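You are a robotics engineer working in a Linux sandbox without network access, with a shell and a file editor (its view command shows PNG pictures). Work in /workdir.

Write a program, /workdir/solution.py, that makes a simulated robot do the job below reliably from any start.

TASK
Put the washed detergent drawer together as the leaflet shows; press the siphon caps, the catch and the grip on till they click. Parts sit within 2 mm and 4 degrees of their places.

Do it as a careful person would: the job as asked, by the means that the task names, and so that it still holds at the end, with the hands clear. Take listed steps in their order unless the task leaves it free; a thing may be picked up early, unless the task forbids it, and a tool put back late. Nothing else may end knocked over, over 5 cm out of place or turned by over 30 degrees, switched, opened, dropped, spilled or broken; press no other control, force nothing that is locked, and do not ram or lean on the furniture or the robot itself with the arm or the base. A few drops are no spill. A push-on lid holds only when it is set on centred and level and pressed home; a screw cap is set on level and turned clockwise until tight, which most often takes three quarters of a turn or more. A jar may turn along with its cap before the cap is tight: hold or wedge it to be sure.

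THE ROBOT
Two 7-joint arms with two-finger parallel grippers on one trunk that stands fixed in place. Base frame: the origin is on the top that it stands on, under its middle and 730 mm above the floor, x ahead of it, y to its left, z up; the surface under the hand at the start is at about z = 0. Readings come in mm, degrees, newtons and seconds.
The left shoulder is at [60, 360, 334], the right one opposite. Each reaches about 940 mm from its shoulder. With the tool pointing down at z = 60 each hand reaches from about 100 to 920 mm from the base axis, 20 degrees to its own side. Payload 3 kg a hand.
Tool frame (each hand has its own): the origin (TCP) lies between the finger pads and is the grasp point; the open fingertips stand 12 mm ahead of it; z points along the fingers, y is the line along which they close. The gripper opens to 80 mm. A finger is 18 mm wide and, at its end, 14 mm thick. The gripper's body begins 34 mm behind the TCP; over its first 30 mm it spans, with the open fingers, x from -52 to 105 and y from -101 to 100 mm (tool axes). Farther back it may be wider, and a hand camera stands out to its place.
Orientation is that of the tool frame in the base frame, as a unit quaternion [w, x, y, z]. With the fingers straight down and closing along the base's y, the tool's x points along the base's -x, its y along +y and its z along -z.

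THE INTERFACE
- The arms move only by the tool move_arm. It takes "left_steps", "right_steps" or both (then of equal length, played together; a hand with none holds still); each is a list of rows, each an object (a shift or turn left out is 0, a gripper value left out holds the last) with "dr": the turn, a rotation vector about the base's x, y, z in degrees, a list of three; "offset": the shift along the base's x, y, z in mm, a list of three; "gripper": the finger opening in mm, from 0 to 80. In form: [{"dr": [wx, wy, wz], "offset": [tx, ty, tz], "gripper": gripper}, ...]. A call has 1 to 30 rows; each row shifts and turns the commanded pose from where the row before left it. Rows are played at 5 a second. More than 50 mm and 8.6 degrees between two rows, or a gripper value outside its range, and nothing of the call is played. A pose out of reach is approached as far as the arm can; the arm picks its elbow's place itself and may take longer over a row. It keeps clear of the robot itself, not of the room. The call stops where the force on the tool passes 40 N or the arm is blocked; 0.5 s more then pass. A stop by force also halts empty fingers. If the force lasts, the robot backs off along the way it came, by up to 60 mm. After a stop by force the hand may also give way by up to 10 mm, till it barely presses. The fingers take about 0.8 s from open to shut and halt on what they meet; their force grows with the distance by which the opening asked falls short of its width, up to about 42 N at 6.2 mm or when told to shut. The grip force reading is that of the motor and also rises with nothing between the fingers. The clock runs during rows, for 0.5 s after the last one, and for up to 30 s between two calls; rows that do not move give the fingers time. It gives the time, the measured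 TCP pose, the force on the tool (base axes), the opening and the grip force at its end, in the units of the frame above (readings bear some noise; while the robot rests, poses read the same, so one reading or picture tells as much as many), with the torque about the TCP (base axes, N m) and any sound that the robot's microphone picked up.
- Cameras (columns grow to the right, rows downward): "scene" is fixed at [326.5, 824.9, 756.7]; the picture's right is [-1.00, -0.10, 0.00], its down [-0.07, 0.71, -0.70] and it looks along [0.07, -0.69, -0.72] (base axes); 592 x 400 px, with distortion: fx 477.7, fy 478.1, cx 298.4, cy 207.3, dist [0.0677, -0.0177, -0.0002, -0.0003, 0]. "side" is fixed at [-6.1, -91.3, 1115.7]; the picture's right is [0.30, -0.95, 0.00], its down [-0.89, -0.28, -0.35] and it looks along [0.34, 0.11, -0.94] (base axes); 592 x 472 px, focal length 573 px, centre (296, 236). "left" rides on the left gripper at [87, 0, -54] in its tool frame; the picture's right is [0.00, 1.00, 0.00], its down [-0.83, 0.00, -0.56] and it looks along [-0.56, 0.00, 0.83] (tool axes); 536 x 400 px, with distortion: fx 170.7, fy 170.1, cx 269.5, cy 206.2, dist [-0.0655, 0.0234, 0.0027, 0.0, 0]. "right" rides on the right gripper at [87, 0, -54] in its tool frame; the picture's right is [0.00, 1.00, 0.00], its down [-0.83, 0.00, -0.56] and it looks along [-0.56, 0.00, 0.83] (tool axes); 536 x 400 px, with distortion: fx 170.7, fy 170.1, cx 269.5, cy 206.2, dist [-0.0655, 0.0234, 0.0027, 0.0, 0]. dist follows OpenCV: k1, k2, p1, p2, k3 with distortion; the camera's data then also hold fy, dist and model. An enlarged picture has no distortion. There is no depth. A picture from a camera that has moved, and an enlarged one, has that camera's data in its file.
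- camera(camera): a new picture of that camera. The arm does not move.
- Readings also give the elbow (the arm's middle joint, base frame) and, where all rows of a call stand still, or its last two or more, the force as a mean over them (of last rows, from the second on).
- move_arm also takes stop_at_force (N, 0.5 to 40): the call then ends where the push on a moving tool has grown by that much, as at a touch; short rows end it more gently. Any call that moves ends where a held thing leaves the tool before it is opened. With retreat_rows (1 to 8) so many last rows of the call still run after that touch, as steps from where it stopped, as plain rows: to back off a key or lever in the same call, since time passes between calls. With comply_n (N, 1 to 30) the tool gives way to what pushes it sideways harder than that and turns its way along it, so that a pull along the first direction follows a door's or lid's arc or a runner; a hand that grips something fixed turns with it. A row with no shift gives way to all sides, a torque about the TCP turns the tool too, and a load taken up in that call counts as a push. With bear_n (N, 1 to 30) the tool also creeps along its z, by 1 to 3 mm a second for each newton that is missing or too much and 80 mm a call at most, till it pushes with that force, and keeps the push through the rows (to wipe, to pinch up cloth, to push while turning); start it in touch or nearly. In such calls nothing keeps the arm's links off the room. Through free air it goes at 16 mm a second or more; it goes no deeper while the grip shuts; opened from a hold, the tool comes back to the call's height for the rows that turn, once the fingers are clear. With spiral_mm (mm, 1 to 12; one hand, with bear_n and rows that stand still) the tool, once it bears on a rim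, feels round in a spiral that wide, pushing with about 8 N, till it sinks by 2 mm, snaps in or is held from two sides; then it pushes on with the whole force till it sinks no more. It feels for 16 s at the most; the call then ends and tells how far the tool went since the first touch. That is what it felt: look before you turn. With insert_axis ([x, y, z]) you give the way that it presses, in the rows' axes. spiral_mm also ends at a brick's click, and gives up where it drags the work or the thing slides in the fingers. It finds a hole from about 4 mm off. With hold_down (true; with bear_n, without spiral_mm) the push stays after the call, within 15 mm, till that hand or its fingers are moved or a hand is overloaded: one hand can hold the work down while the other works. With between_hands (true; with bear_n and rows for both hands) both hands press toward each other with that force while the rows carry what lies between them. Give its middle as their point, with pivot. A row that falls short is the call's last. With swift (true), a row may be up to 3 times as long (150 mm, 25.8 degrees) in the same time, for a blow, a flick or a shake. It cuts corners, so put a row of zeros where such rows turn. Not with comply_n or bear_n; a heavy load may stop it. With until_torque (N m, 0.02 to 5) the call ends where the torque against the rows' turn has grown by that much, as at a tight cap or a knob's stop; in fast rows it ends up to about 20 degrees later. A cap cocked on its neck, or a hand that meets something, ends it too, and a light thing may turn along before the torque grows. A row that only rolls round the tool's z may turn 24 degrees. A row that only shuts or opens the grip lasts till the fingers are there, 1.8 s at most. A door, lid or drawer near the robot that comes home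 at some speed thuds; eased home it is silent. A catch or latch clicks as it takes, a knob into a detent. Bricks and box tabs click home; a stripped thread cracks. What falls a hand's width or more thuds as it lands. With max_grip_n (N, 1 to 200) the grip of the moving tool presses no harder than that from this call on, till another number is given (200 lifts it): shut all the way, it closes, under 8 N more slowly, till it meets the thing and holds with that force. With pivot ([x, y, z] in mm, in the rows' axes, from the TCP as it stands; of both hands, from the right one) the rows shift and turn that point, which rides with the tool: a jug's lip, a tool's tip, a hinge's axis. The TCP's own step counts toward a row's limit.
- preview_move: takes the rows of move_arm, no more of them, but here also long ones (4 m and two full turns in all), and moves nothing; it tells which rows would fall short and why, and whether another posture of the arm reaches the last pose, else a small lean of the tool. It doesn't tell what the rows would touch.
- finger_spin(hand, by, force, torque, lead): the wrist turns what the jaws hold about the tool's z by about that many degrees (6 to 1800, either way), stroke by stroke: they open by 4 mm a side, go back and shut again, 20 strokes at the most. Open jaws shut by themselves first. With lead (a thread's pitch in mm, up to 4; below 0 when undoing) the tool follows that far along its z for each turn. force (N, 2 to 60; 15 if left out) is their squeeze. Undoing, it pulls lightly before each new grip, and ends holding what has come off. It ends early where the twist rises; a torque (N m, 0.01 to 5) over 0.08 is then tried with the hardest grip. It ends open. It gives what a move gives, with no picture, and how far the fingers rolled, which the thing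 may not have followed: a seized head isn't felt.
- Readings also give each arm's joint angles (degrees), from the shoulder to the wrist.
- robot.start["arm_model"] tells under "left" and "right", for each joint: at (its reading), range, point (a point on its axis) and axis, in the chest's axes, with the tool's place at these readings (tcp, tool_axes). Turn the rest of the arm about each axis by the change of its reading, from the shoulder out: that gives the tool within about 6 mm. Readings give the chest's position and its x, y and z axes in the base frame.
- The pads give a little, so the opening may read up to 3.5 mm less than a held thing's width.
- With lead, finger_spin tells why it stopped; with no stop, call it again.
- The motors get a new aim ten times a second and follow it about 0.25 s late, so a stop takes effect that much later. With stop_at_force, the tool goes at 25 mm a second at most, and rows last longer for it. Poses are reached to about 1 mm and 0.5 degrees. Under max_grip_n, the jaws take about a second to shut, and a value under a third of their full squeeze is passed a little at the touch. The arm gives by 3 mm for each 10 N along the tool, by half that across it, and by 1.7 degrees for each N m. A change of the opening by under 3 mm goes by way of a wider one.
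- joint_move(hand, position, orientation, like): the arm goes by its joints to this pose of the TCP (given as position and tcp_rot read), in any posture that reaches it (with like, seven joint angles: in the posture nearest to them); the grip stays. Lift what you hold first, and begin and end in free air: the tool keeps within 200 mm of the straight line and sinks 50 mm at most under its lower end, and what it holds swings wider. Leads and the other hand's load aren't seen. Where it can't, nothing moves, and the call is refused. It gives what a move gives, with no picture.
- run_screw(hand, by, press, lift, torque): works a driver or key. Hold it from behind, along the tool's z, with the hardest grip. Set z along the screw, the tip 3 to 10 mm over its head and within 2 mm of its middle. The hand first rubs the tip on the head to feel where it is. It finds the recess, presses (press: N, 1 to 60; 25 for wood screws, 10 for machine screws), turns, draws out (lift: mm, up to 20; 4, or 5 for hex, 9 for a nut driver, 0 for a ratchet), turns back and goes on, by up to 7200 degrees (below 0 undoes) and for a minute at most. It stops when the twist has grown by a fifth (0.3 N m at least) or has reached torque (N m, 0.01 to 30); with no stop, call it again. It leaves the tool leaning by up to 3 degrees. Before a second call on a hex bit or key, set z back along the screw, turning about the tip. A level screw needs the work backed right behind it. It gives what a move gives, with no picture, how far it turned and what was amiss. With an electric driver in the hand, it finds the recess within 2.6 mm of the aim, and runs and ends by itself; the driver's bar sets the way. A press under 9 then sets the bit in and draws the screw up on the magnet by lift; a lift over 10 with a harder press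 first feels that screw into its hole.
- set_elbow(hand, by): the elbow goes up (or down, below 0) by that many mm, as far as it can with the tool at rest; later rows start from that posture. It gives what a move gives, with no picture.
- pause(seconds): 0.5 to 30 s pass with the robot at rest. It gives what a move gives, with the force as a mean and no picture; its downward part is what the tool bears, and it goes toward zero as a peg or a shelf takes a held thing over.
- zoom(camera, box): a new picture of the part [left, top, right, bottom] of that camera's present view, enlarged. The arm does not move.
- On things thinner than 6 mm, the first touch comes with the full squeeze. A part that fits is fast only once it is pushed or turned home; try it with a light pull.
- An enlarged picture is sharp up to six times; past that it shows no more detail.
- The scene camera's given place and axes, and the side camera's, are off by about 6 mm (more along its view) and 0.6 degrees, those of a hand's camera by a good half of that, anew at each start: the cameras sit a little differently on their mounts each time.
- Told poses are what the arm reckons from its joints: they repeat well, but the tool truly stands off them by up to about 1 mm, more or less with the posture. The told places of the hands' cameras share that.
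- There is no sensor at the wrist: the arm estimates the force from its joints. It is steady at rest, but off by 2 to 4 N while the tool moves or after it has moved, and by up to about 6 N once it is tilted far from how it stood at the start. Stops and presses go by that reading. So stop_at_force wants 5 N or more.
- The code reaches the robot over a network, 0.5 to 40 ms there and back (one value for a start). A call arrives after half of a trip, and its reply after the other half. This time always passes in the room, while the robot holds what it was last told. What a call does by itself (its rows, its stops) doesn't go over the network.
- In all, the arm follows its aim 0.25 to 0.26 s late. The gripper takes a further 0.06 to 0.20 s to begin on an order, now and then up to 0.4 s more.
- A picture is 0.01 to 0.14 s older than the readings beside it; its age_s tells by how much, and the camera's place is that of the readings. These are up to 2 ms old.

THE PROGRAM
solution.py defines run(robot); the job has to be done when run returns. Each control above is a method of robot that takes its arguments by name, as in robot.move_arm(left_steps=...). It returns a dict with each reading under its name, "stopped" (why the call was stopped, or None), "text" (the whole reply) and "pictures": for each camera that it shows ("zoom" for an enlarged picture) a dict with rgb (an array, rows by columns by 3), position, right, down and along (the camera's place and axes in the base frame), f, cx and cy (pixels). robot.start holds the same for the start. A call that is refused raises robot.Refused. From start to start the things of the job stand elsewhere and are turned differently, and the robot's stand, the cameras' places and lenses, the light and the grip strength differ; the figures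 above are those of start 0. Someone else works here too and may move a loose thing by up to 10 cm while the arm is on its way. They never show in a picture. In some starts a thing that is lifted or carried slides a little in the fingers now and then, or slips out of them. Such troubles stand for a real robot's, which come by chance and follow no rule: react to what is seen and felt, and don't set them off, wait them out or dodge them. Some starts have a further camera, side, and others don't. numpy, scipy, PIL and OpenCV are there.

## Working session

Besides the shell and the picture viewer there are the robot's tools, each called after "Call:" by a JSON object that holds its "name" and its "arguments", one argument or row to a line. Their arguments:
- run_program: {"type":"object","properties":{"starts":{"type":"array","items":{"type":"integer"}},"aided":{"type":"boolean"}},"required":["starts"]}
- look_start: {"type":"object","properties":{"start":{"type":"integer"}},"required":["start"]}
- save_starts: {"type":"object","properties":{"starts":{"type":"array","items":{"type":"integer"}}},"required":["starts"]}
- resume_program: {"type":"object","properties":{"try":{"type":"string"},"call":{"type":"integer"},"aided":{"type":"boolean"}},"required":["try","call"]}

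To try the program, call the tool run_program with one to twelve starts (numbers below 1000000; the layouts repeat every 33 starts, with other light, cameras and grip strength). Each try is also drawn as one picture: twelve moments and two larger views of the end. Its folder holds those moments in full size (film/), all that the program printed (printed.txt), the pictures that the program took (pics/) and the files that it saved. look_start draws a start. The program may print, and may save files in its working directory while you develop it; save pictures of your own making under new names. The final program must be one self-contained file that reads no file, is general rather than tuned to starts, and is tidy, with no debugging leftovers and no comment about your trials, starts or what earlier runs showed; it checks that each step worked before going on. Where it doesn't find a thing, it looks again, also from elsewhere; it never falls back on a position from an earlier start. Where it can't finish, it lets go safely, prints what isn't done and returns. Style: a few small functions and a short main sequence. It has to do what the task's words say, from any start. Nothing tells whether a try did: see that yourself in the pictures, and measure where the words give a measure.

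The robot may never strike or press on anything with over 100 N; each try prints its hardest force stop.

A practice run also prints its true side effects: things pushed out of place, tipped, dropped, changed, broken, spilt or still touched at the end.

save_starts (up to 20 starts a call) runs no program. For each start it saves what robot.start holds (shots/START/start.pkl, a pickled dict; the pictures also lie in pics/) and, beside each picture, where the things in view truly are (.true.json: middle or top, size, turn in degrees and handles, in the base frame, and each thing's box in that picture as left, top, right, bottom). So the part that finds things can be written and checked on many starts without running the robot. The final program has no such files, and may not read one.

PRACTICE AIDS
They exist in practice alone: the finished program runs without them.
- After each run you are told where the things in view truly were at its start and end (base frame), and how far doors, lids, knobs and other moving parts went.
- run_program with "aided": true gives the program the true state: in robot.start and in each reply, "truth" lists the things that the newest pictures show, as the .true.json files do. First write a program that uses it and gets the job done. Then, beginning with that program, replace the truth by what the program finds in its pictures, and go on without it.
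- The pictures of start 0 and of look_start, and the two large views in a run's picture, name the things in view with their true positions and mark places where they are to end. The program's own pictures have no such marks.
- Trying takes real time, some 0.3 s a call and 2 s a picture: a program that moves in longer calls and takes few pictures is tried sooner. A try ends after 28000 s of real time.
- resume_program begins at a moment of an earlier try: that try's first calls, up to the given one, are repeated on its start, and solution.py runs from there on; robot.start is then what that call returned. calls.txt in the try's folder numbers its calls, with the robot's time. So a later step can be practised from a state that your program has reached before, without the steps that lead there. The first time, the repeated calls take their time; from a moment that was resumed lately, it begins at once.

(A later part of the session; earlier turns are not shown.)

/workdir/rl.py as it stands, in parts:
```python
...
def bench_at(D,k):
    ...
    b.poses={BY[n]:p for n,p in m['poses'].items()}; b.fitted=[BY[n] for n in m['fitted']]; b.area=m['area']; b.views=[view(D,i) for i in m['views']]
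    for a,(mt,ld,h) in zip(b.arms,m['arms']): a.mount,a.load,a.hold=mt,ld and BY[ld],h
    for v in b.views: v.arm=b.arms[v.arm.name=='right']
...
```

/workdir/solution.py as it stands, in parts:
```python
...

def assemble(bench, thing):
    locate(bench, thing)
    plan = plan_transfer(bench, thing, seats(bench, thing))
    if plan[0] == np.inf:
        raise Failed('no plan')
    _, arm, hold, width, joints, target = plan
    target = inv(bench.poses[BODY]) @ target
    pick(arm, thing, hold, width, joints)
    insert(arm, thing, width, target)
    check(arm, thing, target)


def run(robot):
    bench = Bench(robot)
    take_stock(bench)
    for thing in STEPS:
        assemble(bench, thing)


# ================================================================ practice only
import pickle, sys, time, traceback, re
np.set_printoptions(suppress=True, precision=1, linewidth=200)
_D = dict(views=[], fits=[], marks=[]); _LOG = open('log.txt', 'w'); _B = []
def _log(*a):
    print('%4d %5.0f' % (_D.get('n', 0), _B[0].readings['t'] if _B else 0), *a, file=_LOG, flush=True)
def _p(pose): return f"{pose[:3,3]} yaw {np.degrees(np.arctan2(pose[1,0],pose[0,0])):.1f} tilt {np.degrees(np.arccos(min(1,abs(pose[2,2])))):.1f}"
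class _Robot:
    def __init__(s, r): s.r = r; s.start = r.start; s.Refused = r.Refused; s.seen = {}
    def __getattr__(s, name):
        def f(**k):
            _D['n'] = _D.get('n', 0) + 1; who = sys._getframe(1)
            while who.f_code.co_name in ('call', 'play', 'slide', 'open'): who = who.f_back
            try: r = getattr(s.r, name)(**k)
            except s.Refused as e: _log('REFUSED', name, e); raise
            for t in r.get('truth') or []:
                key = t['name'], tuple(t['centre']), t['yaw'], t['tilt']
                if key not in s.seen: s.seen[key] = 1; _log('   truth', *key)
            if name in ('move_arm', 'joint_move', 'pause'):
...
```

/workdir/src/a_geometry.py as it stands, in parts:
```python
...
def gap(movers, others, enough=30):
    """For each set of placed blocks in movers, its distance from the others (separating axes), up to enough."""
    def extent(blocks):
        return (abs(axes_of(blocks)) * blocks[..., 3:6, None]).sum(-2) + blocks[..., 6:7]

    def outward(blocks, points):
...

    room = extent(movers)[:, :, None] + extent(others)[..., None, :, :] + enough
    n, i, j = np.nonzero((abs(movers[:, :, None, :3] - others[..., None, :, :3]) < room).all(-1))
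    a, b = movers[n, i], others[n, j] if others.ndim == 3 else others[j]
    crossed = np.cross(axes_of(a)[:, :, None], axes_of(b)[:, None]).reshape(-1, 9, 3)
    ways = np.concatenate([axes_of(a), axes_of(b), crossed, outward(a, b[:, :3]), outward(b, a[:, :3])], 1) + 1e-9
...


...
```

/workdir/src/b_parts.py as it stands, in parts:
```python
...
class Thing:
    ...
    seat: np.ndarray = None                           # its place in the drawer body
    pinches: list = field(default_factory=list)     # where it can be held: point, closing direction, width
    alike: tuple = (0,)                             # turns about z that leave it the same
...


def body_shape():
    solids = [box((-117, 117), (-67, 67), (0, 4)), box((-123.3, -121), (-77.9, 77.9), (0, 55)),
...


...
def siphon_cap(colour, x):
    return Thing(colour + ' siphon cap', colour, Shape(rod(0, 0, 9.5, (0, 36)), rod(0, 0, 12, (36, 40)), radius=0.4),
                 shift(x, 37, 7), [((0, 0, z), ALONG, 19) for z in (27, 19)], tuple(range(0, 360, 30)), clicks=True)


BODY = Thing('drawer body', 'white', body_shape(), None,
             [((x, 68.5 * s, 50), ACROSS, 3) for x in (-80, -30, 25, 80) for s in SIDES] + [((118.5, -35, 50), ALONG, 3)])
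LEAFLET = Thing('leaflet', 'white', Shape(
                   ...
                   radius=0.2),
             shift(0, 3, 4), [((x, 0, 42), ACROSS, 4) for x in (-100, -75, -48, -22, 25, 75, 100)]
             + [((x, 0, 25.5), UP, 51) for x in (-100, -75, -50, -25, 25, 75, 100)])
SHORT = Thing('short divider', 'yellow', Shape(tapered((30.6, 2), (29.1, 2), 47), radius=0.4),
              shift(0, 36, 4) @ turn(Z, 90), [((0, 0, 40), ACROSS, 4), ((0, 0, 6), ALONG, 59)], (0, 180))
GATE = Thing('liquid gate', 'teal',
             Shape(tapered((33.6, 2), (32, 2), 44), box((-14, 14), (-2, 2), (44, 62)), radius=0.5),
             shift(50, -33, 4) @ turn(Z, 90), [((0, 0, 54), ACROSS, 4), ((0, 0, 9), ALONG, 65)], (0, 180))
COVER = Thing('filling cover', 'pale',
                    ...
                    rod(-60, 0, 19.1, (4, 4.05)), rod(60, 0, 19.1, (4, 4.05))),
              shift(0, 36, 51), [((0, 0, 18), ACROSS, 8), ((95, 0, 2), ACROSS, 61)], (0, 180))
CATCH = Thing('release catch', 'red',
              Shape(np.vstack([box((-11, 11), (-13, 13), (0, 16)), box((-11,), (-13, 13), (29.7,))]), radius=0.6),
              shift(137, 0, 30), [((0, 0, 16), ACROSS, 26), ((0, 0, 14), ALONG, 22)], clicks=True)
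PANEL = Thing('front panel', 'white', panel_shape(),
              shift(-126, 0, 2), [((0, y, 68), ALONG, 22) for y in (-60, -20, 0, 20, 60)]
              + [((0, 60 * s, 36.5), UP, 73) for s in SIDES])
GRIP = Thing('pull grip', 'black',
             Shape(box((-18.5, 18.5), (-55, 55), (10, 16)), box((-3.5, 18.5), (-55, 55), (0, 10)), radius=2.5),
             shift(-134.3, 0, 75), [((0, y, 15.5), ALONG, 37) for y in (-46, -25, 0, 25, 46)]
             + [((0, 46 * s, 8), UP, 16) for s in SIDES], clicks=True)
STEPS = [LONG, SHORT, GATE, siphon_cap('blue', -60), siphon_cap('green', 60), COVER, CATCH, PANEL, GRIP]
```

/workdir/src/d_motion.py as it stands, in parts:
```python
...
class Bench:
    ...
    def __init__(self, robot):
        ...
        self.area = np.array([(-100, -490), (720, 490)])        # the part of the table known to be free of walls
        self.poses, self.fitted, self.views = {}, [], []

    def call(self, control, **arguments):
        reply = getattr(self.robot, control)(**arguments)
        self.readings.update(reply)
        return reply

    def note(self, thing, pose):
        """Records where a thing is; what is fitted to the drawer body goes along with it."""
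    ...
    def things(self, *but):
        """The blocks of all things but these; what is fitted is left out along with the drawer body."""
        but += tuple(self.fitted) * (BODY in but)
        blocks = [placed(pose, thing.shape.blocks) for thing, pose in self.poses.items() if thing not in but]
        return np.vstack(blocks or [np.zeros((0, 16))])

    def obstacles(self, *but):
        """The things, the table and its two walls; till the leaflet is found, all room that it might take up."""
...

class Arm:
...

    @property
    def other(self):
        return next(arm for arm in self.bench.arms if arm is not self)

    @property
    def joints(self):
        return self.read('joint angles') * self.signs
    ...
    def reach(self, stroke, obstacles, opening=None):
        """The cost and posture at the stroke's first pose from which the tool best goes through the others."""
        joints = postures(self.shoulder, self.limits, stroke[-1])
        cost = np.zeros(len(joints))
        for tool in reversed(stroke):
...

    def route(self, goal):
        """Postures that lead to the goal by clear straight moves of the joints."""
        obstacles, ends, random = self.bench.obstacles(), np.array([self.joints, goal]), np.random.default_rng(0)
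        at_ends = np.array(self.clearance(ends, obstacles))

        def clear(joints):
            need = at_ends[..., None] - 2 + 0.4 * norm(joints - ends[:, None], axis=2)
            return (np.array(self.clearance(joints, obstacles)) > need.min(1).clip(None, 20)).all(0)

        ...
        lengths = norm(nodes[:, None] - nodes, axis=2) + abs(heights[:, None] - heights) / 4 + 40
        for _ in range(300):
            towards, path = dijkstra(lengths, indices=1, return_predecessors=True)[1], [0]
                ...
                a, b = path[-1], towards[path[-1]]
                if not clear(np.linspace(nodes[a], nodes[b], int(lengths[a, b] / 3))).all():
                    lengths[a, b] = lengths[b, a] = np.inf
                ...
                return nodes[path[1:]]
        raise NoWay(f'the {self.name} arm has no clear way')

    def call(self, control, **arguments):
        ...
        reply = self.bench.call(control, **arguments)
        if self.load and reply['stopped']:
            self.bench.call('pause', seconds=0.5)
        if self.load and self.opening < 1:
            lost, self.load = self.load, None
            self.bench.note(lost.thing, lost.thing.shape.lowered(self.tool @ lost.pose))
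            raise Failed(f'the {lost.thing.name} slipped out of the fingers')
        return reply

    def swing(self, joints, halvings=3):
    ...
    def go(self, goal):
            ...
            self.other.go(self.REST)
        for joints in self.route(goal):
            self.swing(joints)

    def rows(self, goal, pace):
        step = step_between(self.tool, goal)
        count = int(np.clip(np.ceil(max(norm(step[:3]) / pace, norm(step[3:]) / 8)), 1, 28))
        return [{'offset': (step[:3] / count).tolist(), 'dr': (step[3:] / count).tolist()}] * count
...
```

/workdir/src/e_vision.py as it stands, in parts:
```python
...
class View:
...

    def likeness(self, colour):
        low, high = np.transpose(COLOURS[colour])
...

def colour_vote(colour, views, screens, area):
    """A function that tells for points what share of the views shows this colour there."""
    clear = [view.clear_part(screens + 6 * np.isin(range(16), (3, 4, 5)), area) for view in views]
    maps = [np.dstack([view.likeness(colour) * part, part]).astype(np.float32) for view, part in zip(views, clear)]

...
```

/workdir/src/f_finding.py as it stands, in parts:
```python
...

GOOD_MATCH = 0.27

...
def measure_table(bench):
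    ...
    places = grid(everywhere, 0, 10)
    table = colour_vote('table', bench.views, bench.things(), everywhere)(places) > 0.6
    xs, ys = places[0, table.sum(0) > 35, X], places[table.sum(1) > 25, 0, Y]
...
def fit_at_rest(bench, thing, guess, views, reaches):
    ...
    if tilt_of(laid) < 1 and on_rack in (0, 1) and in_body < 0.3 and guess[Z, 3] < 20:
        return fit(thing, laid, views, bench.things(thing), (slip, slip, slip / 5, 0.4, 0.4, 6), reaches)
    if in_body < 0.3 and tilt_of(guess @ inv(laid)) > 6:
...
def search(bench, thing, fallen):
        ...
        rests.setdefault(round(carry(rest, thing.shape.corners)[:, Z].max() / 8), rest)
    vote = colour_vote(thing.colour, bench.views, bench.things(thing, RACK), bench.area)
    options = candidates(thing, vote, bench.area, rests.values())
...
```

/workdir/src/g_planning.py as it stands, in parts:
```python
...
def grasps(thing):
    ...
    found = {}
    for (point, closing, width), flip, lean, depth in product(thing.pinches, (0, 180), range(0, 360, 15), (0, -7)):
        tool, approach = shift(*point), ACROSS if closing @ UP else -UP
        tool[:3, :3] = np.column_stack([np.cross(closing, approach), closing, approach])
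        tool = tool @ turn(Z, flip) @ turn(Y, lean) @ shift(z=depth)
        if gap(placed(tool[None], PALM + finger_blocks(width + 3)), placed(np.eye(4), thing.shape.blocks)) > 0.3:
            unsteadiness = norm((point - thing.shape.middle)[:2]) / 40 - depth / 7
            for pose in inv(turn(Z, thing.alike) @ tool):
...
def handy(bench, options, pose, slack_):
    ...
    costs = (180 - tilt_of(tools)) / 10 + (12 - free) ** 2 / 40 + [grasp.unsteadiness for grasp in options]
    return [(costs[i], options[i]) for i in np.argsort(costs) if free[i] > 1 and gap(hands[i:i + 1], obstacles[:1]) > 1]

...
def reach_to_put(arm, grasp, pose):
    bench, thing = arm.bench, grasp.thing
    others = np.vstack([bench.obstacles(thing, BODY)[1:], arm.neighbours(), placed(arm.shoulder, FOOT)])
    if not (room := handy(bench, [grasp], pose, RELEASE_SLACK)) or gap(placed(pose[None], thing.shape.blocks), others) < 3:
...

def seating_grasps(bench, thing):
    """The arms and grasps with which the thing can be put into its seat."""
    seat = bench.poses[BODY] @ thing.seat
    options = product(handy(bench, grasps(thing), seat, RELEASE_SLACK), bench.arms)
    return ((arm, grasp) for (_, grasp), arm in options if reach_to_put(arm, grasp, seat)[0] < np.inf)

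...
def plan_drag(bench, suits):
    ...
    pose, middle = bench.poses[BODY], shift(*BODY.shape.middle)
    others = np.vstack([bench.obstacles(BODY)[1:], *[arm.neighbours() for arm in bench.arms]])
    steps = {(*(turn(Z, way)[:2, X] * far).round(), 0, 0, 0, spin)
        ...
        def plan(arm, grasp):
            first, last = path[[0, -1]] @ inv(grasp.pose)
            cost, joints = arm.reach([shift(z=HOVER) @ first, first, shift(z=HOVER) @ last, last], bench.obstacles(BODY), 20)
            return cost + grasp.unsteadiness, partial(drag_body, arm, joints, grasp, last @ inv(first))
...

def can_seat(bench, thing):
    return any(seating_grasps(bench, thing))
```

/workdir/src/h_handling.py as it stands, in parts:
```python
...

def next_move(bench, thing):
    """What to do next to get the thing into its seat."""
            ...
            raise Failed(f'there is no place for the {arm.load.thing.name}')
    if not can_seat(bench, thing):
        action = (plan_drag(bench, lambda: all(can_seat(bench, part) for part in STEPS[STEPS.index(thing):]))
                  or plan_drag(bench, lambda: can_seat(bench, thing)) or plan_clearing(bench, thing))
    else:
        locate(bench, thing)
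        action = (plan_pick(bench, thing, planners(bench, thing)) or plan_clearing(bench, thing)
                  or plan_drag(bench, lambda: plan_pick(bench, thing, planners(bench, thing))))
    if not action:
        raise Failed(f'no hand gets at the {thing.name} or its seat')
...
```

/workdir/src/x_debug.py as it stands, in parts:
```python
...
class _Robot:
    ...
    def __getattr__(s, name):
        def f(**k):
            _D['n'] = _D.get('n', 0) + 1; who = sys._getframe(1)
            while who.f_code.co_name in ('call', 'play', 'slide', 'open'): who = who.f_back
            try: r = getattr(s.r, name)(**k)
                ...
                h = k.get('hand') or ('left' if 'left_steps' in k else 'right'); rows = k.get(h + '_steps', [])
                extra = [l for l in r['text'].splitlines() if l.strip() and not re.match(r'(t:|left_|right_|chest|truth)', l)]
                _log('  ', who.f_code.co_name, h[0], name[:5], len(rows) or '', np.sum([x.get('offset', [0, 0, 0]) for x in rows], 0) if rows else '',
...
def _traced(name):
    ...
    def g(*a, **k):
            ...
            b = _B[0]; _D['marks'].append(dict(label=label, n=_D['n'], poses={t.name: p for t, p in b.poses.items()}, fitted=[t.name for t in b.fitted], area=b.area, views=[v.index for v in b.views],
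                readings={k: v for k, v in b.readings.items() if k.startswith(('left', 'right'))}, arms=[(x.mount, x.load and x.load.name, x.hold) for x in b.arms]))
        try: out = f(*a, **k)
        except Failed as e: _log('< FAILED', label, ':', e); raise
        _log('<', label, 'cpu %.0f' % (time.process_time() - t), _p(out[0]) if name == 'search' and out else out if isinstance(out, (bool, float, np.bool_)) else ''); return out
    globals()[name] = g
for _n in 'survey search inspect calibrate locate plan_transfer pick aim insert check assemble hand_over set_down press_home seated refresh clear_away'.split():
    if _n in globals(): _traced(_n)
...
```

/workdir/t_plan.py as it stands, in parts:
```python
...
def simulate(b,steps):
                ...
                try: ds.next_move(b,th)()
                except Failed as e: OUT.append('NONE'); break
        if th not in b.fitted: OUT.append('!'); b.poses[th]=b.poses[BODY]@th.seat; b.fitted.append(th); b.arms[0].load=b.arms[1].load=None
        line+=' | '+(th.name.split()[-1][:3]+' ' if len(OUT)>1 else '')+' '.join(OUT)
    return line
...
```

```bash
cd /workdir && python3 - <<'E'
from ed import *
sub('a','''    room = extent(movers)[:, :, None] + extent(others)[..., None, :, :] + enough
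    n, i, j = np.nonzero((abs(movers[:, :, None, :3] - others[..., None, :, :3]) < room).all(-1))
    a, b = movers[n, i], others[n, j] if others.ndim == 3 else others[j]
''','''    others = others if others.ndim == 3 else others[None]
    (low, high), (their_low, their_high) = extent(movers, enough), extent(others, 0)
    i, j = np.nonzero(((low.min(0)[:, None] < their_high.max(0)) & (high.max(0)[:, None] > their_low.min(0))).all(-1))
    n, pair = np.nonzero(((low[:, i] < their_high[:, j]) & (high[:, i] > their_low[:, j])).all(-1))
    a, b = movers[n, i[pair]], others[n % len(others), j[pair]]
''')
sub('a','''    def extent(blocks):
        return (abs(axes_of(blocks)) * blocks[..., 3:6, None]).sum(-2) + blocks[..., 6:7]
''','''    def extent(blocks, margin):
        half = (abs(axes_of(blocks)) * blocks[..., 3:6, None]).sum(-2) + blocks[..., 6:7] + margin
        return blocks[..., :3] - half, blocks[..., :3] + half
''')
sub('b','''    pinches: list = field(default_factory=list)     # where it can be held: point, closing direction, width''','''    pinches: list = field(default_factory=list)     # where it can be held''')
sub('b','''def body_shape():''','''def pinches(xs, ys, zs, closing, width, backs=(0, 7)):
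    """Places to hold a thing: point, closing direction, width, and how far the TCP stays back from the point."""
    return [(point, closing, width, back) for point in box(xs, ys, zs) for back in backs]


def body_shape():''')
sub('b',"[((0, 0, z), ALONG, 19) for z in (27, 19)]","pinches([0], [0], (27, 19), ALONG, 19)")
sub('b',"[((x, 68.5 * s, 50), ACROSS, 3) for x in (-80, -30, 25, 80) for s in SIDES] + [((118.5, -35, 50), ALONG, 3)]","pinches((-80, -30, 25, 80), (-68.5, 68.5), [50], ACROSS, 3) + pinches([118.5], [-35], [50], ALONG, 3)")
sub('b',"""[((x, 0, 42), ACROSS, 4) for x in (-100, -75, -48, -22, 25, 75, 100)]
             + [((x, 0, 25.5), UP, 51) for x in (-100, -75, -50, -25, 25, 75, 100)]""","""pinches((-100, -75, -48, -22, 25, 75, 100), [0], [42], ACROSS, 4)
             + pinches((-100, -75, -50, -25, 25, 75, 100), [0], [25.5], UP, 51, (6, 9))""")
sub('b',"[((0, 0, 40), ACROSS, 4), ((0, 0, 6), ALONG, 59)]","\n              pinches([0], [0], [40], ACROSS, 4) + pinches([0], [0], [6], ALONG, 59, [10.6])")
sub('b',"[((0, 0, 54), ACROSS, 4), ((0, 0, 9), ALONG, 65)]","\n             pinches([0], [0], [54], ACROSS, 4) + pinches([0], [0], [9], ALONG, 65, [10.6])")
sub('b',"[((0, 0, 18), ACROSS, 8), ((95, 0, 2), ACROSS, 61)]","pinches([0], [0], [18], ACROSS, 8) + pinches([95], [0], [2], ACROSS, 61)")
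sub('b',"""[((0, y, 68), ALONG, 22) for y in (-60, -20, 0, 20, 60)]
              + [((0, 60 * s, 36.5), UP, 73) for s in SIDES]""","""pinches([0], (-60, -20, 0, 20, 60), [68], ALONG, 22)
              + pinches([-4], (-60, 60), [36.5], UP, 73)""")
sub('b',"""[((0, y, 15.5), ALONG, 37) for y in (-46, -25, 0, 25, 46)]
             + [((0, 46 * s, 8), UP, 16) for s in SIDES]""","""pinches([0], (-46, -25, 0, 25, 46), [15.5], ALONG, 37)
             + pinches([0], (-46, 46), [8], UP, 16)""")
sub('b',"[((0, 0, 16), ACROSS, 26), ((0, 0, 14), ALONG, 22)]","pinches([0], [0], [16], ACROSS, 26) + pinches([0], [0], [14], ALONG, 22)")
sub('b',", \n",",\n",5)
sub('g','for (point, closing, width), flip, lean, depth in product(thing.pinches, (0, 180), range(0, 360, 15), (0, -7)):','for (point, closing, width, back), flip, lean in product(thing.pinches, (0, 180), range(0, 360, 15)):')
sub('g','shift(z=depth)','shift(z=-back)'); sub('g','- depth / 7','+ back / 7')
sub('g','gap(hands[i:i + 1], obstacles[:1]) > 1]','gap(hands[i:i + 1], obstacles[:1]) > 0.5]')
sub('d','joints = postures(self.shoulder, self.limits, stroke[-1])\n','joints = postures(self.shoulder, self.limits, stroke[-1])\n')
E
(python3 t_plan.py `seq 0 2 32` > /tmp/a.txt 2>&1 &  python3 t_plan.py `seq 1 2 31` > /tmp/b.txt 2>&1; wait); sort -n /tmp/a.txt /tmp/b.txt
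```

```text
0  | l0 | l0 | l0 | r0 | l0 | l0 | l0 | l0 | l0 25s
1  | r0 | l0 | r15 | r0 | r0 | l0 | cat r0 down(catch 250,-200 t0) r0 | r0 | r0 27s
2  | r15 | r0 | r15 | r0 | l0 | r0 | r15 | pan drag[-3.  0. 12.] r0 | r0 25s
3  | r0 | r0 | r0 | cap r15 down(n cap 200,-0 t0) r0 | l0 | cov r0 NOROUTE | cat r15 down(catch 250,-500 t0) r0 | pan r0 NOROUTE | l0 37s
4  | div l0 over(100,-22) | r15 | l0 | cap r0 down(panel 550,-350 t0) r45 down(n cap 375,-450 t0) r0 | l0 | cov r0 NOROUTE | r0 | r0 | gri l0 down( grip 375,-200 t0) r0 82s
5  | r0 | l0 | l0 | l0 | r0 | l0 | l0 | l0 | l0 23s
6  | l0 | r0 | r0 | r0 | r0 | r0 | l0 | r0 | r0 19s
7  | r0 | r0 | r0 | r0 | r0 | r0 | r0 | r0 | r0 25s
8  | div l15 NOROUTE | l0 | l0 | l0 | r0 | r0 | r0 | r0 | l0 27s
9  | r0 | r0 | r0 | r0 | r15 | l0 | l0 | r0 | r0 24s
10  | r0 | r0 | r0 | l0 | l0 | cov r0 down(panel 525,-500 t0) r0 | r0 | r0 | l0 27s
11  | div r0 over(25,75) | r0 | r0 | l0 | l15 | cov r0 NOROUTE | r0 | r0 | r0 48s
12  | r0 | r0 | r0 | l0 | l0 | l0 | cat l0 down(catch 250,-225 t0) l0 | r0 | r0 25s
13  | div l0 over(75,-22) | r0 | r0 | l0 | l0 | l0 | l0 | r0 | r0 35s
14  | r0 | r0 | r0 | r0 | r0 | l0 | l0 | r0 | l0 16s
15  | div l0 NOROUTE | l0 | l0 | l0 | r0 | r0 | r0 | r0 | r0 27s
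16  | l0 | r0 | r0 | l0 | r0 | r0 | r15 | r0 | r15 19s
17  | r0 | r0 | r0 | l0 | l0 | l0 | cat l30 down(catch 425,-175 t0) r0 | r0 | l0 22s
18  | div l15 NOROUTE | l0 | l0 | r0 | r0 | l0 | l0 | r0 | l0 20s
19  | div l0 over(75,-100) | r0 | r0 | cap drag[ 3.  1. 12.] r0 | r0 | r0 | r15 | r0 | l0 44s
20  | l0 | r0 | r0 | r0 | r0 | r0 | l0 | r0 | r15 27s
21  | r0 | r15 | r15 | r0 | r0 | r0 | cat drag[-3.  0. 12.] r0 down(catch 600,-125 t0) l45 | r0 | gri l0 down( grip 400,-100 t0) r0 68s
22  | div l0 over(75,-22) | r0 | r0 | r0 | r0 | r0 | r0 | l0 | r0 39s
23  | l0 | l0 | r15 | r0 | r0 | r0 | r0 | r0 | r0 25s
24  | l0 | l0 | l0 | r0 | r0 | r0 | r0 | r0 | l0 19s
25  | l0 | r0 | r0 | cap drag[17. 10.  0.] l15 | l0 | l15 | r15 | r0 | r0 44s
26  | div l0 over(75,-22) | l0 | l0 | r0 | r0 | r0 | cat r0 down(catch 350,-150 t0) r0 | l0 | l0 37s
27  | l0 | r0 | r0 | r0 | r0 | r0 | l0 | l0 | l0 22s
28  | div l0 over(-50,25) | r0 | r0 | l15 | r0 | r0 | r0 | r0 | r0 43s
29  | l0 | r0 | r0 | r0 | l0 | l0 | l0 | pan r0 NOROUTE | gri r0 NOROUTE 23s
30  | div l0 NOROUTE | l0 | l0 | l0 | cap NOROUTE r0 | r0 | r15 | r0 | r0 31s
31  | l0 | r0 | r0 | l0 | l0 | l0 | l0 | r0 | r0 23s
32  | div NOROUTE l0 | r0 | r0 | r0 | r0 | l0 | cat l15 down(catch 275,-300 t0) l0 | l0 | l0 31s
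```

```bash
cd /workdir && python3 - <<'E'
from ed import *
sub('d','''        """The blocks of all things but these; what is fitted is left out along with the drawer body."""
        but += tuple(self.fitted) * (BODY in but)
''','')
sub('d','''    def obstacles(self, *but):''','''    def screens(self, thing, pose):
        """What would hide parts of a thing at this pose."""
        with self.supposing():
            self.note(thing, pose)
            return self.things(thing)

    def obstacles(self, *but):''')
sub('d','''    @property
    def joints(self):''','''    @property
    def held(self):
        return self.load and self.load.thing

    @property
    def joints(self):''')
sub('d','''    def route(self, goal):
        """Postures that lead to the goal by clear straight moves of the joints."""
        obstacles, ends, random = self.bench.obstacles(), np.array([self.joints, goal]), np.random.default_rng(0)
''','''    def route(self, goal, margin=20):
        """Postures that lead to the goal by clear straight moves of the joints; the margin shrinks toward the ends."""
        obstacles, ends = self.bench.obstacles(self.held), np.array([self.joints, goal])
        random = np.random.default_rng(margin)
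''')
sub('d','- 2 + 0.4 * norm(','- 2 + margin ** 2 / 1000 * norm(')
sub('d','need.min(1).clip(None, 20)','need.min(1).clip(None, margin)')
sub('d','for _ in range(300):','for _ in range(120):')
sub('d','''        raise NoWay(f''','''        if margin > 6:
            return self.route(goal, margin - 7)
        raise NoWay(f''')
redef('d','call','') if False else None
sub('d','''        if self.load and reply['stopped']:
            self.bench.call('pause', seconds=0.5)
        if self.load and self.opening < 1:
            lost, self.load = self.load, None
            self.bench.note(lost.thing, lost.thing.shape.lowered(self.tool @ lost.pose))
            raise Failed(f'the {lost.thing.name} slipped out of the fingers')
        return reply
''','''        if thing := self.held:
            self.bench.note(thing, self.tool @ self.load.pose)
            if reply['stopped'] and 'stop_at_force' not in arguments:
                self.bench.call('pause', seconds=0.5)
            if self.opening < 1:
                self.load = None
                self.bench.note(thing, thing.shape.lowered(self.bench.poses[thing]))
                raise Failed(f'the {thing.name} slipped out of the fingers')
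        return reply
''')
sub('d','norm(step[3:]) / 8)','norm(step[3:]) / min(8, pace / 2))')
sub('d',"""        self.readings.update(reply)
""","""        self.readings.update(reply)
        self.clicks += 'snap' in reply['text'].partition('heard:')[2].partition('\\n')[0]
""")
sub('d',"self.poses, self.fitted, self.views = {}, [], []","self.poses, self.fitted, self.views, self.clicks = {}, [], [], 0")
sub('f',"laid, views, bench.things(thing),","laid, views, bench.screens(thing, laid),")
sub('f',"bench.things(thing, RACK), bench.area)","bench.things(RACK, *whole), bench.area)")
sub('f',"    vote = colour_vote(thing.colour,","    whole = [thing] + bench.fitted * (thing is BODY)\n    vote = colour_vote({part.colour for part in whole},")
sub('f',"colour_vote('table',","colour_vote(['table'],")
sub('e','def colour_vote(colour,','def colour_vote(colours,'); sub('e','shows this colour there','shows one of these colours there')
sub('e','view.likeness(colour) * part','view.likeness(colours) * part')
redef('e','likeness','''
    def likeness(self, colours):
        ranges = [np.transpose(COLOURS[colour]) for colour in colours]
        depths = [(np.minimum(self.shades - low, high - self.shades) / (16, 5, 4)).min(2) for low, high in ranges]
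        return (0.5 + np.max(depths, 0)).clip(0, 1)
''')
sub('g','bench.obstacles(thing, BODY)[1:]','bench.obstacles(thing, BODY, *bench.fitted)[1:]')
sub('g','bench.obstacles(BODY)[1:]','bench.obstacles(BODY, *bench.fitted)[1:]')
sub('g','last], bench.obstacles(BODY), 20)','last],\n                                     bench.obstacles(BODY, *bench.fitted), 20)')
s=open('src/h_handling.py').read()
s=s.replace('def next_move','''def approach(arm, goal, distances, back=UP):
    """Goes to a pose by stages, each of which makes up for the lag of the one before."""
    for distance in distances:
        if arm.slide(shift(*back * distance) @ goal, 5, stop_at_force=12)['stopped']:
            raise Blocked(f'the {arm.name} hand met something')


def grab(arm, joints, grasp):
    """Takes a last look at the thing from this posture, and closes the fingers on it."""
    bench, thing = arm.bench, grasp.thing
    arm.go(joints)
    guess = bench.poses[thing]
    views, reaches = [arm.picture(carry(guess, thing.shape.bounds))], (8, 3, 1.5, 1)
    pose, match = (fit(thing, guess, views, bench.things(thing), (2, 2, 2, 1, 1, 1), reaches) if arm.other.load
                   else fit_at_rest(bench, thing, guess, views, reaches))
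    if match < FAIR_MATCH:
        raise Failed(f'the {thing.name} is not where it was')
    bench.note(thing, pose)
    goal = pose @ inv(grasp.pose)
    arm.open(grasp.width + PICK_SLACK)
    try:
        approach(arm, goal, (30, 12, 0), -goal[:3, Z])
        arm.open(0)
        if not max(1, grasp.width - 4) < arm.opening < grasp.width + 2.5:
            raise Failed(f'the fingers missed the {thing.name}')
    except Failed:
        release(arm, grasp.width + PICK_SLACK)
        raise
    arm.load = replace(grasp, pose=inv(arm.tool) @ pose)


def release(arm, width=None):
    arm.load = None
    arm.open(width or arm.opening + RELEASE_SLACK)
    arm.play(arm.rows(arm.tool @ shift(z=-HOVER), 15) + [{'gripper': 80}])


def pick(arm, joints, grasp):
    grab(arm, joints, grasp)
    height = lift_height(arm.bench, arm.held, arm.bench.poses[arm.held]) + 25
    arm.slide(shift(z=height) @ arm.tool, 10)


def set_down(arm, joints, pose):
    arm.go(joints)
    arm.slide(shift(z=-4) @ pose @ inv(arm.load.pose), 2, stop_at_force=6)
    release(arm)


def hand_over(arm, joints, grasp, other_joints):
    bench, thing = arm.bench, arm.held
    arm.go(joints)
    arm.load.tries += 1
    bench.note(thing, observe(arm))
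    grab(arm.other, other_joints, grasp)
    release(arm)


def drag_body(arm, joints, grasp, move):
    try:
        grab(arm, joints, grasp)
        arm.slide(move @ arm.tool, 4, stop_at_force=20)
        release(arm)
    finally:
        locate(arm.bench, BODY)


def observe(arm):
    """The pose of what the arm holds, as the other hand's camera sees it."""
    bench, thing, views = arm.bench, arm.held, []
    while len(views) < 3:
        views.append(look_at(carry(bench.poses[thing], thing.shape.bounds), [arm.other], views))
        pose, match = fit(thing, bench.poses[thing], views[-1:], bench.things(thing), (6, 3, 6, 1, 6, 1),
                          (20, 8, 3, 1.5, 1), arm.tool)
        if match > GOOD_MATCH:
            return pose
    raise Failed(f'the {thing.name} is not held as it should be')


def see_body(arm):
    """The drawer body's pose as this hand's camera sees it from where it is."""
    bench = arm.bench
    view = arm.picture(carry(bench.poses[BODY], BODY.shape.bounds))
    pose, match = fit_at_rest(bench, BODY, bench.poses[BODY], [view], (10, 4, 2, 1.5))
    if match < GOOD_MATCH:
        locate(bench, BODY)
        raise Failed('the drawer body is not where it was')
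    bench.note(BODY, pose)
    return pose


def aim(arm, seat):
    """Measures the held thing and the drawer body together; gives the tool pose that has the thing in its seat."""
    bench, grasp, thing = arm.bench, arm.load, arm.held
    from_aside = grasp.width < 6 or grasp.tries > 1     # a hand's own camera sees a thin plate only edge on
    if from_aside:
        seen = observe(arm)
        seen = inv(see_body(arm.other)) @ seen
        arm.other.go(arm.REST)
    body = see_body(arm)
    guess = body @ seen if from_aside else arm.tool @ grasp.pose
    view = arm.picture(carry(guess, thing.shape.bounds))
    leeway = (0.7, 1, 0.7, 0.5, 0.3, 0.5) if from_aside else (2, 1, 1, 0.5, 1.5, 0.5)
    held, match = fit(thing, guess, [view], bench.things(thing), leeway, (6, 2.5, 1.5, 1), view.tool)
    if match < (FAIR_MATCH if from_aside else GOOD_MATCH):
        raise Failed(f'the {thing.name} has moved in the fingers')
    grasp.pose = inv(view.tool) @ held
    return body @ seat @ inv(grasp.pose)


def feel_around(arm, radius):
    """Bears down lightly while the held thing circles and twists a little, so that it finds its way in."""
    phase = np.linspace(0, 1, 30)
    swell = np.minimum(phase / 0.9, (1 - phase) / 0.1)
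    path = np.column_stack([radius * swell * np.cos(20 * phase), radius * swell * np.sin(20 * phase),
                            radius / 3 * np.sin(10 * np.pi * phase)])
    rows = [{'offset': [x, y, 0], 'dr': [0, 0, twist]} for x, y, twist in np.diff(path, axis=0).tolist()]
    arm.play(rows, bear_n=6, insert_axis=[0, 0, -1])


def press_home(arm, home, depth):
    """Lowers the held thing into a seat of this depth, till the tool is at its home pose or the thing clicks."""
    thing, clicks = arm.held, arm.bench.clicks

    def left():
        return (arm.tool - home)[Z, 3]

    near = max(depth / 7, 4.5 if thing.clicks else 2.2)
    for radius in (0, 2, 3, 4):
        if radius:
            feel_around(arm, radius)
        arm.slide(shift(z=-left() - 6) @ arm.tool, 2, stop_at_force=8)
        if left() < near and arm.bench.clicks == clicks:
            arm.slide(shift(z=-16) @ arm.tool, 1, stop_at_force=35 if thing.clicks else 14)
        if arm.bench.clicks > clicks or left() < near and not thing.clicks:
            return
    if left() > near:
        raise Failed(f'the {thing.name} did not go in')


def looks_seated(bench, thing):
    views, corners = [], thing.shape.bounds
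    for _ in range(4):
        with suppress(Failed):
            views.append(look_at(carry(bench.poses[thing], corners), bench.arms, views))
            see_body(views[-1].arm)
            seat = bench.poses[thing]
            pose, match = fit(thing, seat, views[-1:], bench.things(thing), (0.5, 0.5, 3, 1, 1, 0.5), (6, 2.5, 1.5))
            if match > GOOD_MATCH and abs(carry(pose, corners) - carry(seat, corners)).max() < (1 if thing.clicks else 2):
                return True
    return False


def insert(arm, joints, seat):
    bench, thing, clicks = arm.bench, arm.held, arm.bench.clicks
    arm.go(joints)
    arm.load.tries += 1
    home, depth = aim(arm, seat), lift_height(bench, thing, bench.poses[BODY] @ seat)
    try:
        approach(arm, home, depth + np.array([13, 4, -3]))
        press_home(arm, home, depth)
    except Failed:
        arm.slide(shift(z=depth + 25 - (arm.tool - home)[Z, 3]) @ arm.tool, 5)
        raise
    release(arm)
    bench.note(thing, bench.poses[BODY] @ seat)
    bench.fitted.append(thing)
    if not (thing.clicks and bench.clicks > clicks or looks_seated(bench, thing)):
        bench.fitted.remove(thing)
        raise Failed(f'the {thing.name} does not sit right')


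def next_move''')
s+='''def assemble(bench, thing):
    trouble = f'the {thing.name} could not be brought to its seat'
    for _ in range(20):
        try:
            next_move(bench, thing)()
        except Failed as why:
            trouble = why
            if isinstance(why, Blocked):
                survey(bench)
                spot(bench, [part for part in STEPS if part not in bench.fitted + [arm.held for arm in bench.arms]])
                locate(bench, BODY)
        if thing in bench.fitted:
            return
    raise Failed(trouble)


def withdraw(bench):
    """Sets down what is still held, and takes the hands away."""
    for arm in bench.arms:
        with suppress(Failed):
            if arm.load and (action := via_table(bench, arm.held, False, 181)(arm, arm.load)[1]):
                action()
    for arm in bench.arms:
        with suppress(Failed):
            arm.go(arm.REST)


def run(robot):
    bench = Bench(robot)
    try:
        take_stock(bench)
        for thing in STEPS:
            assemble(bench, thing)
    except (Failed, robot.Refused) as why:
        print(f'Stopped: {why}. Not fitted:', ', '.join(thing.name for thing in STEPS if thing not in bench.fitted))
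    withdraw(bench)
'''
open('src/h_handling.py','w').write(s)
sub('f','GOOD_MATCH = 0.27','GOOD_MATCH, FAIR_MATCH = 0.27, 0.2')
sub('x',"arms=[(x.mount, x.load and x.load.name, x.hold) for x in b.arms]","arms=[(x.mount, x.load and (x.held.name, x.load.pose, x.load.width, x.load.unsteadiness, x.load.tries), x.bias) for x in b.arms]")
sub('x',"'survey search inspect calibrate locate plan_transfer pick aim insert check assemble hand_over set_down press_home seated refresh clear_away'","'survey look_around search inspect calibrate next_move pick insert looks_seated assemble hand_over set_down drag_body press_home observe'")
sub('x',"not re.match(r'(t:|left_|right_|chest|truth)', l)","not re.match(r'(t:|left_|right_|chest|truth|left joints|right joints)', l)")
sub('x',"('call', 'play', 'slide', 'open')","('call', 'play', 'slide', 'open', 'swing')")
sub('x',"except Failed as e: _log('< FAILED', label, ':', e); raise","except Failed as e:\n            _log('< FAILED', label, ':', e)\n            if not hasattr(e, 'told'): print(_D['n'], e); e.told = 1\n            raise\n        if name == 'press_home': _log('   left over', step_between(a[1], a[0].tool))")
E
sed -i "s/for a,(mt,ld,h) in zip(b.arms,m\['arms'\]): a.mount,a.load,a.hold=mt,ld and BY\[ld\],h/for a,(mt,ld,h) in zip(b.arms,m['arms']): a.mount,a.load,a.bias=mt,ld and Grasp(BY[ld[0]],*ld[1:]),h/" rl.py
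cat > /tmp/t.py <<'E'
import sys; sys.path.insert(0,'/workdir')
from t_plan import *
for n in map(int,sys.argv[1:]):
    b,T=world(n); o=[]
    for th in STEPS:
        s=b.poses[BODY]@th.seat
        o.append(min([reach_to_put(a,g,s)[0] for a,g in islice(seating_grasps(b,th),8)],default=99)); b.poses[th]=s; b.fitted.append(th)
    print(n,np.round(o,0).astype(int))
E
(python3 t_plan.py 3 8 11 15 18 29 30 32 > /tmp/a.txt 2>&1 &  python3 /tmp/t.py 0 1 2 4 5 8 16 19 20 21 25 26 > /tmp/b.txt 2>&1; wait); cat /tmp/a.txt /tmp/b.txt
```

```text
3  | r0 | r0 | r0 | cap r15 NOROUTE down(n cap 200,-0 t0) r0 | l0 | cov r0 NOROUTE | cat r15 down(catch 250,-500 t0) r0 | pan r0 NOROUTE | l0 43s
8  | div l15 NOROUTE | l0 | l0 | l0 | r0 | r0 | r0 | r0 | l0 27s
11  | div r0 over(25,75) | r0 | r0 | l0 | l15 | r0 | r0 | r0 | r0 45s
15  | div l0 NOROUTE | l0 | l0 | l0 | r0 | r0 | r0 | r0 | r0 34s
18  | div l15 NOROUTE | l0 | l0 | r0 | r0 | l0 | l0 | r0 | l0 26s
29  | l0 | r0 | r0 | r0 | l0 | l0 | l0 | pan r0 NOROUTE | r0 24s
30  | l0 | l0 | l0 | l0 | r0 | r0 | r15 | r0 | r0 42s
32  | l0 | r0 | r0 | cap r0 NOROUTE | r0 | l0 | cat l15 down(catch 275,-300 t0) l0 | l0 | l0 36s
0 [1 1 1 1 2 2 2 2 2]
1 [2 1 1 1 2 2 2 2 2]
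2 [ 2  1  5  1  2  2  8 99  2]
4 [1 1 1 1 2 2 2 4 4]
5 [2 1 1 1 2 2 5 2 2]
8 [1 1 1 1 1 2 2 2 2]
16 [2 1 1 1 5 2 7 2 2]
19 [ 3  6  1 99  5  5  4  2  2]
20 [2 1 1 5 2 2 2 5 7]
21 [ 2  1  3  1  2  2 16  3  3]
25 [ 2  1  1 99  2  2  2  7 99]
26 [2 1 1 1 2 2 4 2 2]
```

```bash
cd /workdir && python3 - <<'E'
from ed import *
sub('g','def seating_grasps(bench, thing):','def seating_grasps(bench, thing, limit=np.inf):')
sub('g','can be put into its seat."""','can be put into its seat, at a cost under the limit."""')
sub('g','reach_to_put(arm, grasp, seat)[0] < np.inf)','reach_to_put(arm, grasp, seat)[0] < limit)')
redef('g','can_seat','''
def can_seat(bench, things, limit=np.inf):
    return all(any(seating_grasps(bench, thing, limit)) for thing in things)
''')
sub('h','''    if not can_seat(bench, thing):
        action = (plan_drag(bench, lambda: all(can_seat(bench, part) for part in STEPS[STEPS.index(thing):]))
                  or plan_drag(bench, lambda: can_seat(bench, thing)) or plan_clearing(bench, thing))
    else:
        locate(bench, thing)
        action = (plan_pick(bench, thing, planners(bench, thing)) or plan_clearing(bench, thing)
                  or plan_drag(bench, lambda: plan_pick(bench, thing, planners(bench, thing))))
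''','''    if not can_seat(bench, [thing], 9):
        to_do = STEPS[STEPS.index(thing):]
        if action := plan_drag(bench, lambda: can_seat(bench, to_do, 7)) or plan_drag(bench, lambda: can_seat(bench, [thing], 7)):
            return action
    locate(bench, thing)
    action = (plan_pick(bench, thing, planners(bench, thing)) or plan_clearing(bench, thing)
              or plan_drag(bench, lambda: plan_pick(bench, thing, planners(bench, thing))))
''')
E
cat > /tmp/t.py <<'E'
import sys; sys.path.insert(0,'/workdir')
import t_plan
from t_plan import *
def go(a,j):
    if not a.other.load: setj(a.other,a.REST)
    try: a.route(j)
    except Failed:
        print(a.name,a.held and a.held.name,a.joints.round(),j.round()); print(np.round(a.clearance(np.linspace(a.joints,j,30),a.bench.obstacles(a.held))))
    setj(a,j)
t_plan.go=go
for n,k in ((8,1),(15,1),(3,4),(32,4)):
    b,T=world(n); print(simulate(b,STEPS[:k]))
E
python3 /tmp/t.py
```

```text
left long divider [  3.   9.  30. 160. 154. -28. 175.] [-42.  17.  -6. 127.  11.  50.  20.]
[[ 30.  12.  -3.  20.   1. -15.   2.  15.  19.  -9. -28. -33. -31. -33. -40. -35. -40. -46. -43. -40. -36. -33. -18.  -1.  23.  28.  27.  30.  30.  30.]
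 [ 30.  30.  30.  30.  30.  30.  30.  30.  30.  30.  30.  30.  30.  30.  30.  30.  30.  30.  30.  30.  30.  30.  30.  30.  30.  30.  30.  30.  30.  30.]]
 | l15
left long divider [ 15.   7.  -3. 151.   1.  22.  38.] [ 61.  65. -93. 163.  79.  67. 175.]
[[ 30.   6.  16.  -2. -16. -26. -31. -32. -36. -46. -55. -63. -70. -75. -78. -80. -79. -75. -70. -63. -53. -49. -42. -33. -22. -10.   3.  10.  16.  30.]
 [ 30.  30.  30.  30.  30.  30.  30.  30.  30.  30.  30.  30.  30.  30.  30.  30.  30.  30.  30.  30.  30.  30.  30.  30.  30.  30.  30.  30.  30.  30.]]
 | l0
right blue siphon cap [-14.  21.  23. 137.  18.  20. -90.] [ 92.  16. -12. 163.  29. -11.   6.]
[[ 24.   7.  -8. -21. -21. -24. -34. -42. -41. -30. -26. -20. -14. -10.  -1.  -1. -12. -14. -13.   0.   2.  -9. -12. -10.  -4.  10.  22.  30.  30.  30.]
 [ 30.  30.  30.  30.  30.  30.  30.  30.  30.  30.  30.  30.  30.  30.  30.  30.  30.  30.  30.  30.  30.  30.  30.  30.  30.  30.  30.  30.  27.  19.]]
 | r0 | r0 | r0 | cap r15 down(n cap 200,-0 t0) r0
right blue siphon cap [ 15.  26.   2. 123.  -2.  31.  51.] [ 45.  25.   6. 123.  -5.  33.  62.]
[[ 15.   3.  -9. -21. -32. -40. -40. -39. -38. -38. -32. -26. -19. -15. -13. -12.  -6.   1.   8.  13.  19.  27.  27.  20.  16.  15.  16.  16.  20.  26.]
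 [ 30.  30.  30.  30.  30.  30.  30.  30.  30.  30.  30.  30.  30.  30.  30.  30.  30.  30.  30.  30.  30.  30.  30.  30.  30.  30.  30.  30.  30.  30.]]
 | l0 | r0 | r0 | r0
```

```bash
cd /workdir && python3 - <<'E'
from ed import *
sub('d','for _ in range(120):','open_between = cache(lambda a, b: clear(np.linspace(nodes[a], nodes[b], int(lengths[a, b] / 3))).all())\n        for _ in range(700):')
sub('d','if not clear(np.linspace(nodes[a], nodes[b], int(lengths[a, b] / 3))).all():','if not open_between(a, b):')
sub('d','(150, ','(80, ',4)
sub('d','''        for joints in self.route(goal):
            self.swing(joints)''','''        for via in self.route(goal):
            for joints in np.linspace(self.joints, via, 2 + int(norm(via - self.joints) / 90))[1:]:
                self.swing(joints)''')
E
(python3 t_plan.py 3 8 15 18 29 32 > /tmp/a.txt 2>&1 &  python3 t_plan.py 2 19 21 25 > /tmp/b.txt 2>&1; wait); cat /tmp/a.txt /tmp/b.txt
cat > t_find.py <<'E'
from rl import *
import ds
M=pickle.load(open('mounts.pkl','rb'))
ds.survey=lambda b:print('RESURVEY')
for n in sys.argv[1:]:
    t=time.time()
    if n.isdigit() and int(n) in RUNS:
        b,V,T=dataset(int(n)); b.views=[v for v in V if v.tag=='survey']; mounts=M[int(n)]
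    else:
        D=runlog(n); b=bench_at(D,[k for k,m in enumerate(D['marks']) if m['label']=='search rack'][0]); mounts=[a.mount for a in b.arms]; b.poses={}; T=true_poses(D['start']['truth'])
        for a in b.arms: a.mount=a.told_mount
    measure_table(b); spot(b,(LEAFLET,BODY))
    for a,m in zip(b.arms,mounts): a.mount=m
    spot(b,(RACK, *reversed(STEPS[3:5]), *STEPS[1:3], *STEPS[5:], LONG)); line=n
    for th in T:
        d=min(norm(carry(b.poses[th],th.shape.middle)-carry(T[o],th.shape.middle)) for o in (STEPS[3:5] if th in STEPS[3:5] else [th]) if o in T)
        if d>5: line+=f' | {th.name} {d:.0f}'
    print(line,'%.0fs'%(time.time()-t),flush=True)
E
(python3 t_find.py 35 37 42 44 50 39 47 > /tmp/a.txt 2>&1 &  python3 t_find.py 52 57 59 63 65 24 40 > /tmp/b.txt 2>&1; wait); cat /tmp/a.txt /tmp/b.txt
```

```text
Traceback (most recent call last):
  File "/workdir/t_plan.py", line 42, in <module>
    b,T=world(n); t=time.time(); print(n,simulate(b,STEPS),'%.0fs'%(time.time()-t),flush=True)
                                         ~~~~~~~~^^^^^^^^^
  File "/workdir/t_plan.py", line 35, in simulate
    try: ds.next_move(b,th)()
         ~~~~~~~~~~~~~~~~~~^^
  File "/workdir/t_plan.py", line 20, in pick
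    go(a,j); p=a.bench.poses.pop(g.thing); a.load=replace(g); a.bench.readings[a.name+'_grip_width']=g.width; OUT.append('%s%.0f'%(a.name[0],180-tilt_of(p@inv(g.pose))))
    ~~^^^^^
  File "/workdir/t_plan.py", line 16, in go
    try: a.route(j)
         ~~~~~~~^^^
  File "/workdir/src/d_motion.py", line 159, in route
    vias += random.uniform(0, 1, (80, 1)) * ((self.REST - vias) * random.uniform(0, 1, (80, 7))
                                             ~~~~~~~~~~~~~~~~~~~~~~~~~~~~~~~~~~~~~~~~~~~~~~~~~~
ValueError: operands could not be broadcast together with shapes (80,7) (150,7) 
Traceback (most recent call last):
  File "/workdir/t_plan.py", line 42, in <module>
    b,T=world(n); t=time.time(); print(n,simulate(b,STEPS),'%.0fs'%(time.time()-t),flush=True)
                                         ~~~~~~~~^^^^^^^^^
  File "/workdir/t_plan.py", line 35, in simulate
    try: ds.next_move(b,th)()
         ~~~~~~~~~~~~~~~~~~^^
  File "/workdir/t_plan.py", line 20, in pick
    go(a,j); p=a.bench.poses.pop(g.thing); a.load=replace(g); a.bench.readings[a.name+'_grip_width']=g.width; OUT.append('%s%.0f'%(a.name[0],180-tilt_of(p@inv(g.pose))))
    ~~^^^^^
  File "/workdir/t_plan.py", line 16, in go
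    try: a.route(j)
         ~~~~~~~^^^
  File "/workdir/src/d_motion.py", line 159, in route
    vias += random.uniform(0, 1, (80, 1)) * ((self.REST - vias) * random.uniform(0, 1, (80, 7))
                                             ~~~~~~~~~~~~~~~~~~~~~~~~~~~~~~~~~~~~~~~~~~~~~~~~~~
ValueError: operands could not be broadcast together with shapes (80,7) (150,7) 
35 60s
37 | drawer body 6 | leaflet 7 59s
42 | drawer body 7 | long divider 5 | leaflet 8 48s
44 | leaflet 7 45s
50 | drawer body 6 | long divider 7 | leaflet 10 | rack 10 59s
39 | leaflet 6 85s
47 | drawer body 6 | leaflet 6 73s
52 | leaflet 7 67s
57 55s
59 | short divider 6 58s
63 | drawer body 6 | short divider 7 | liquid gate 5 32s
65 | leaflet 7 60s
24 72s
40 | long divider 9 69s
```

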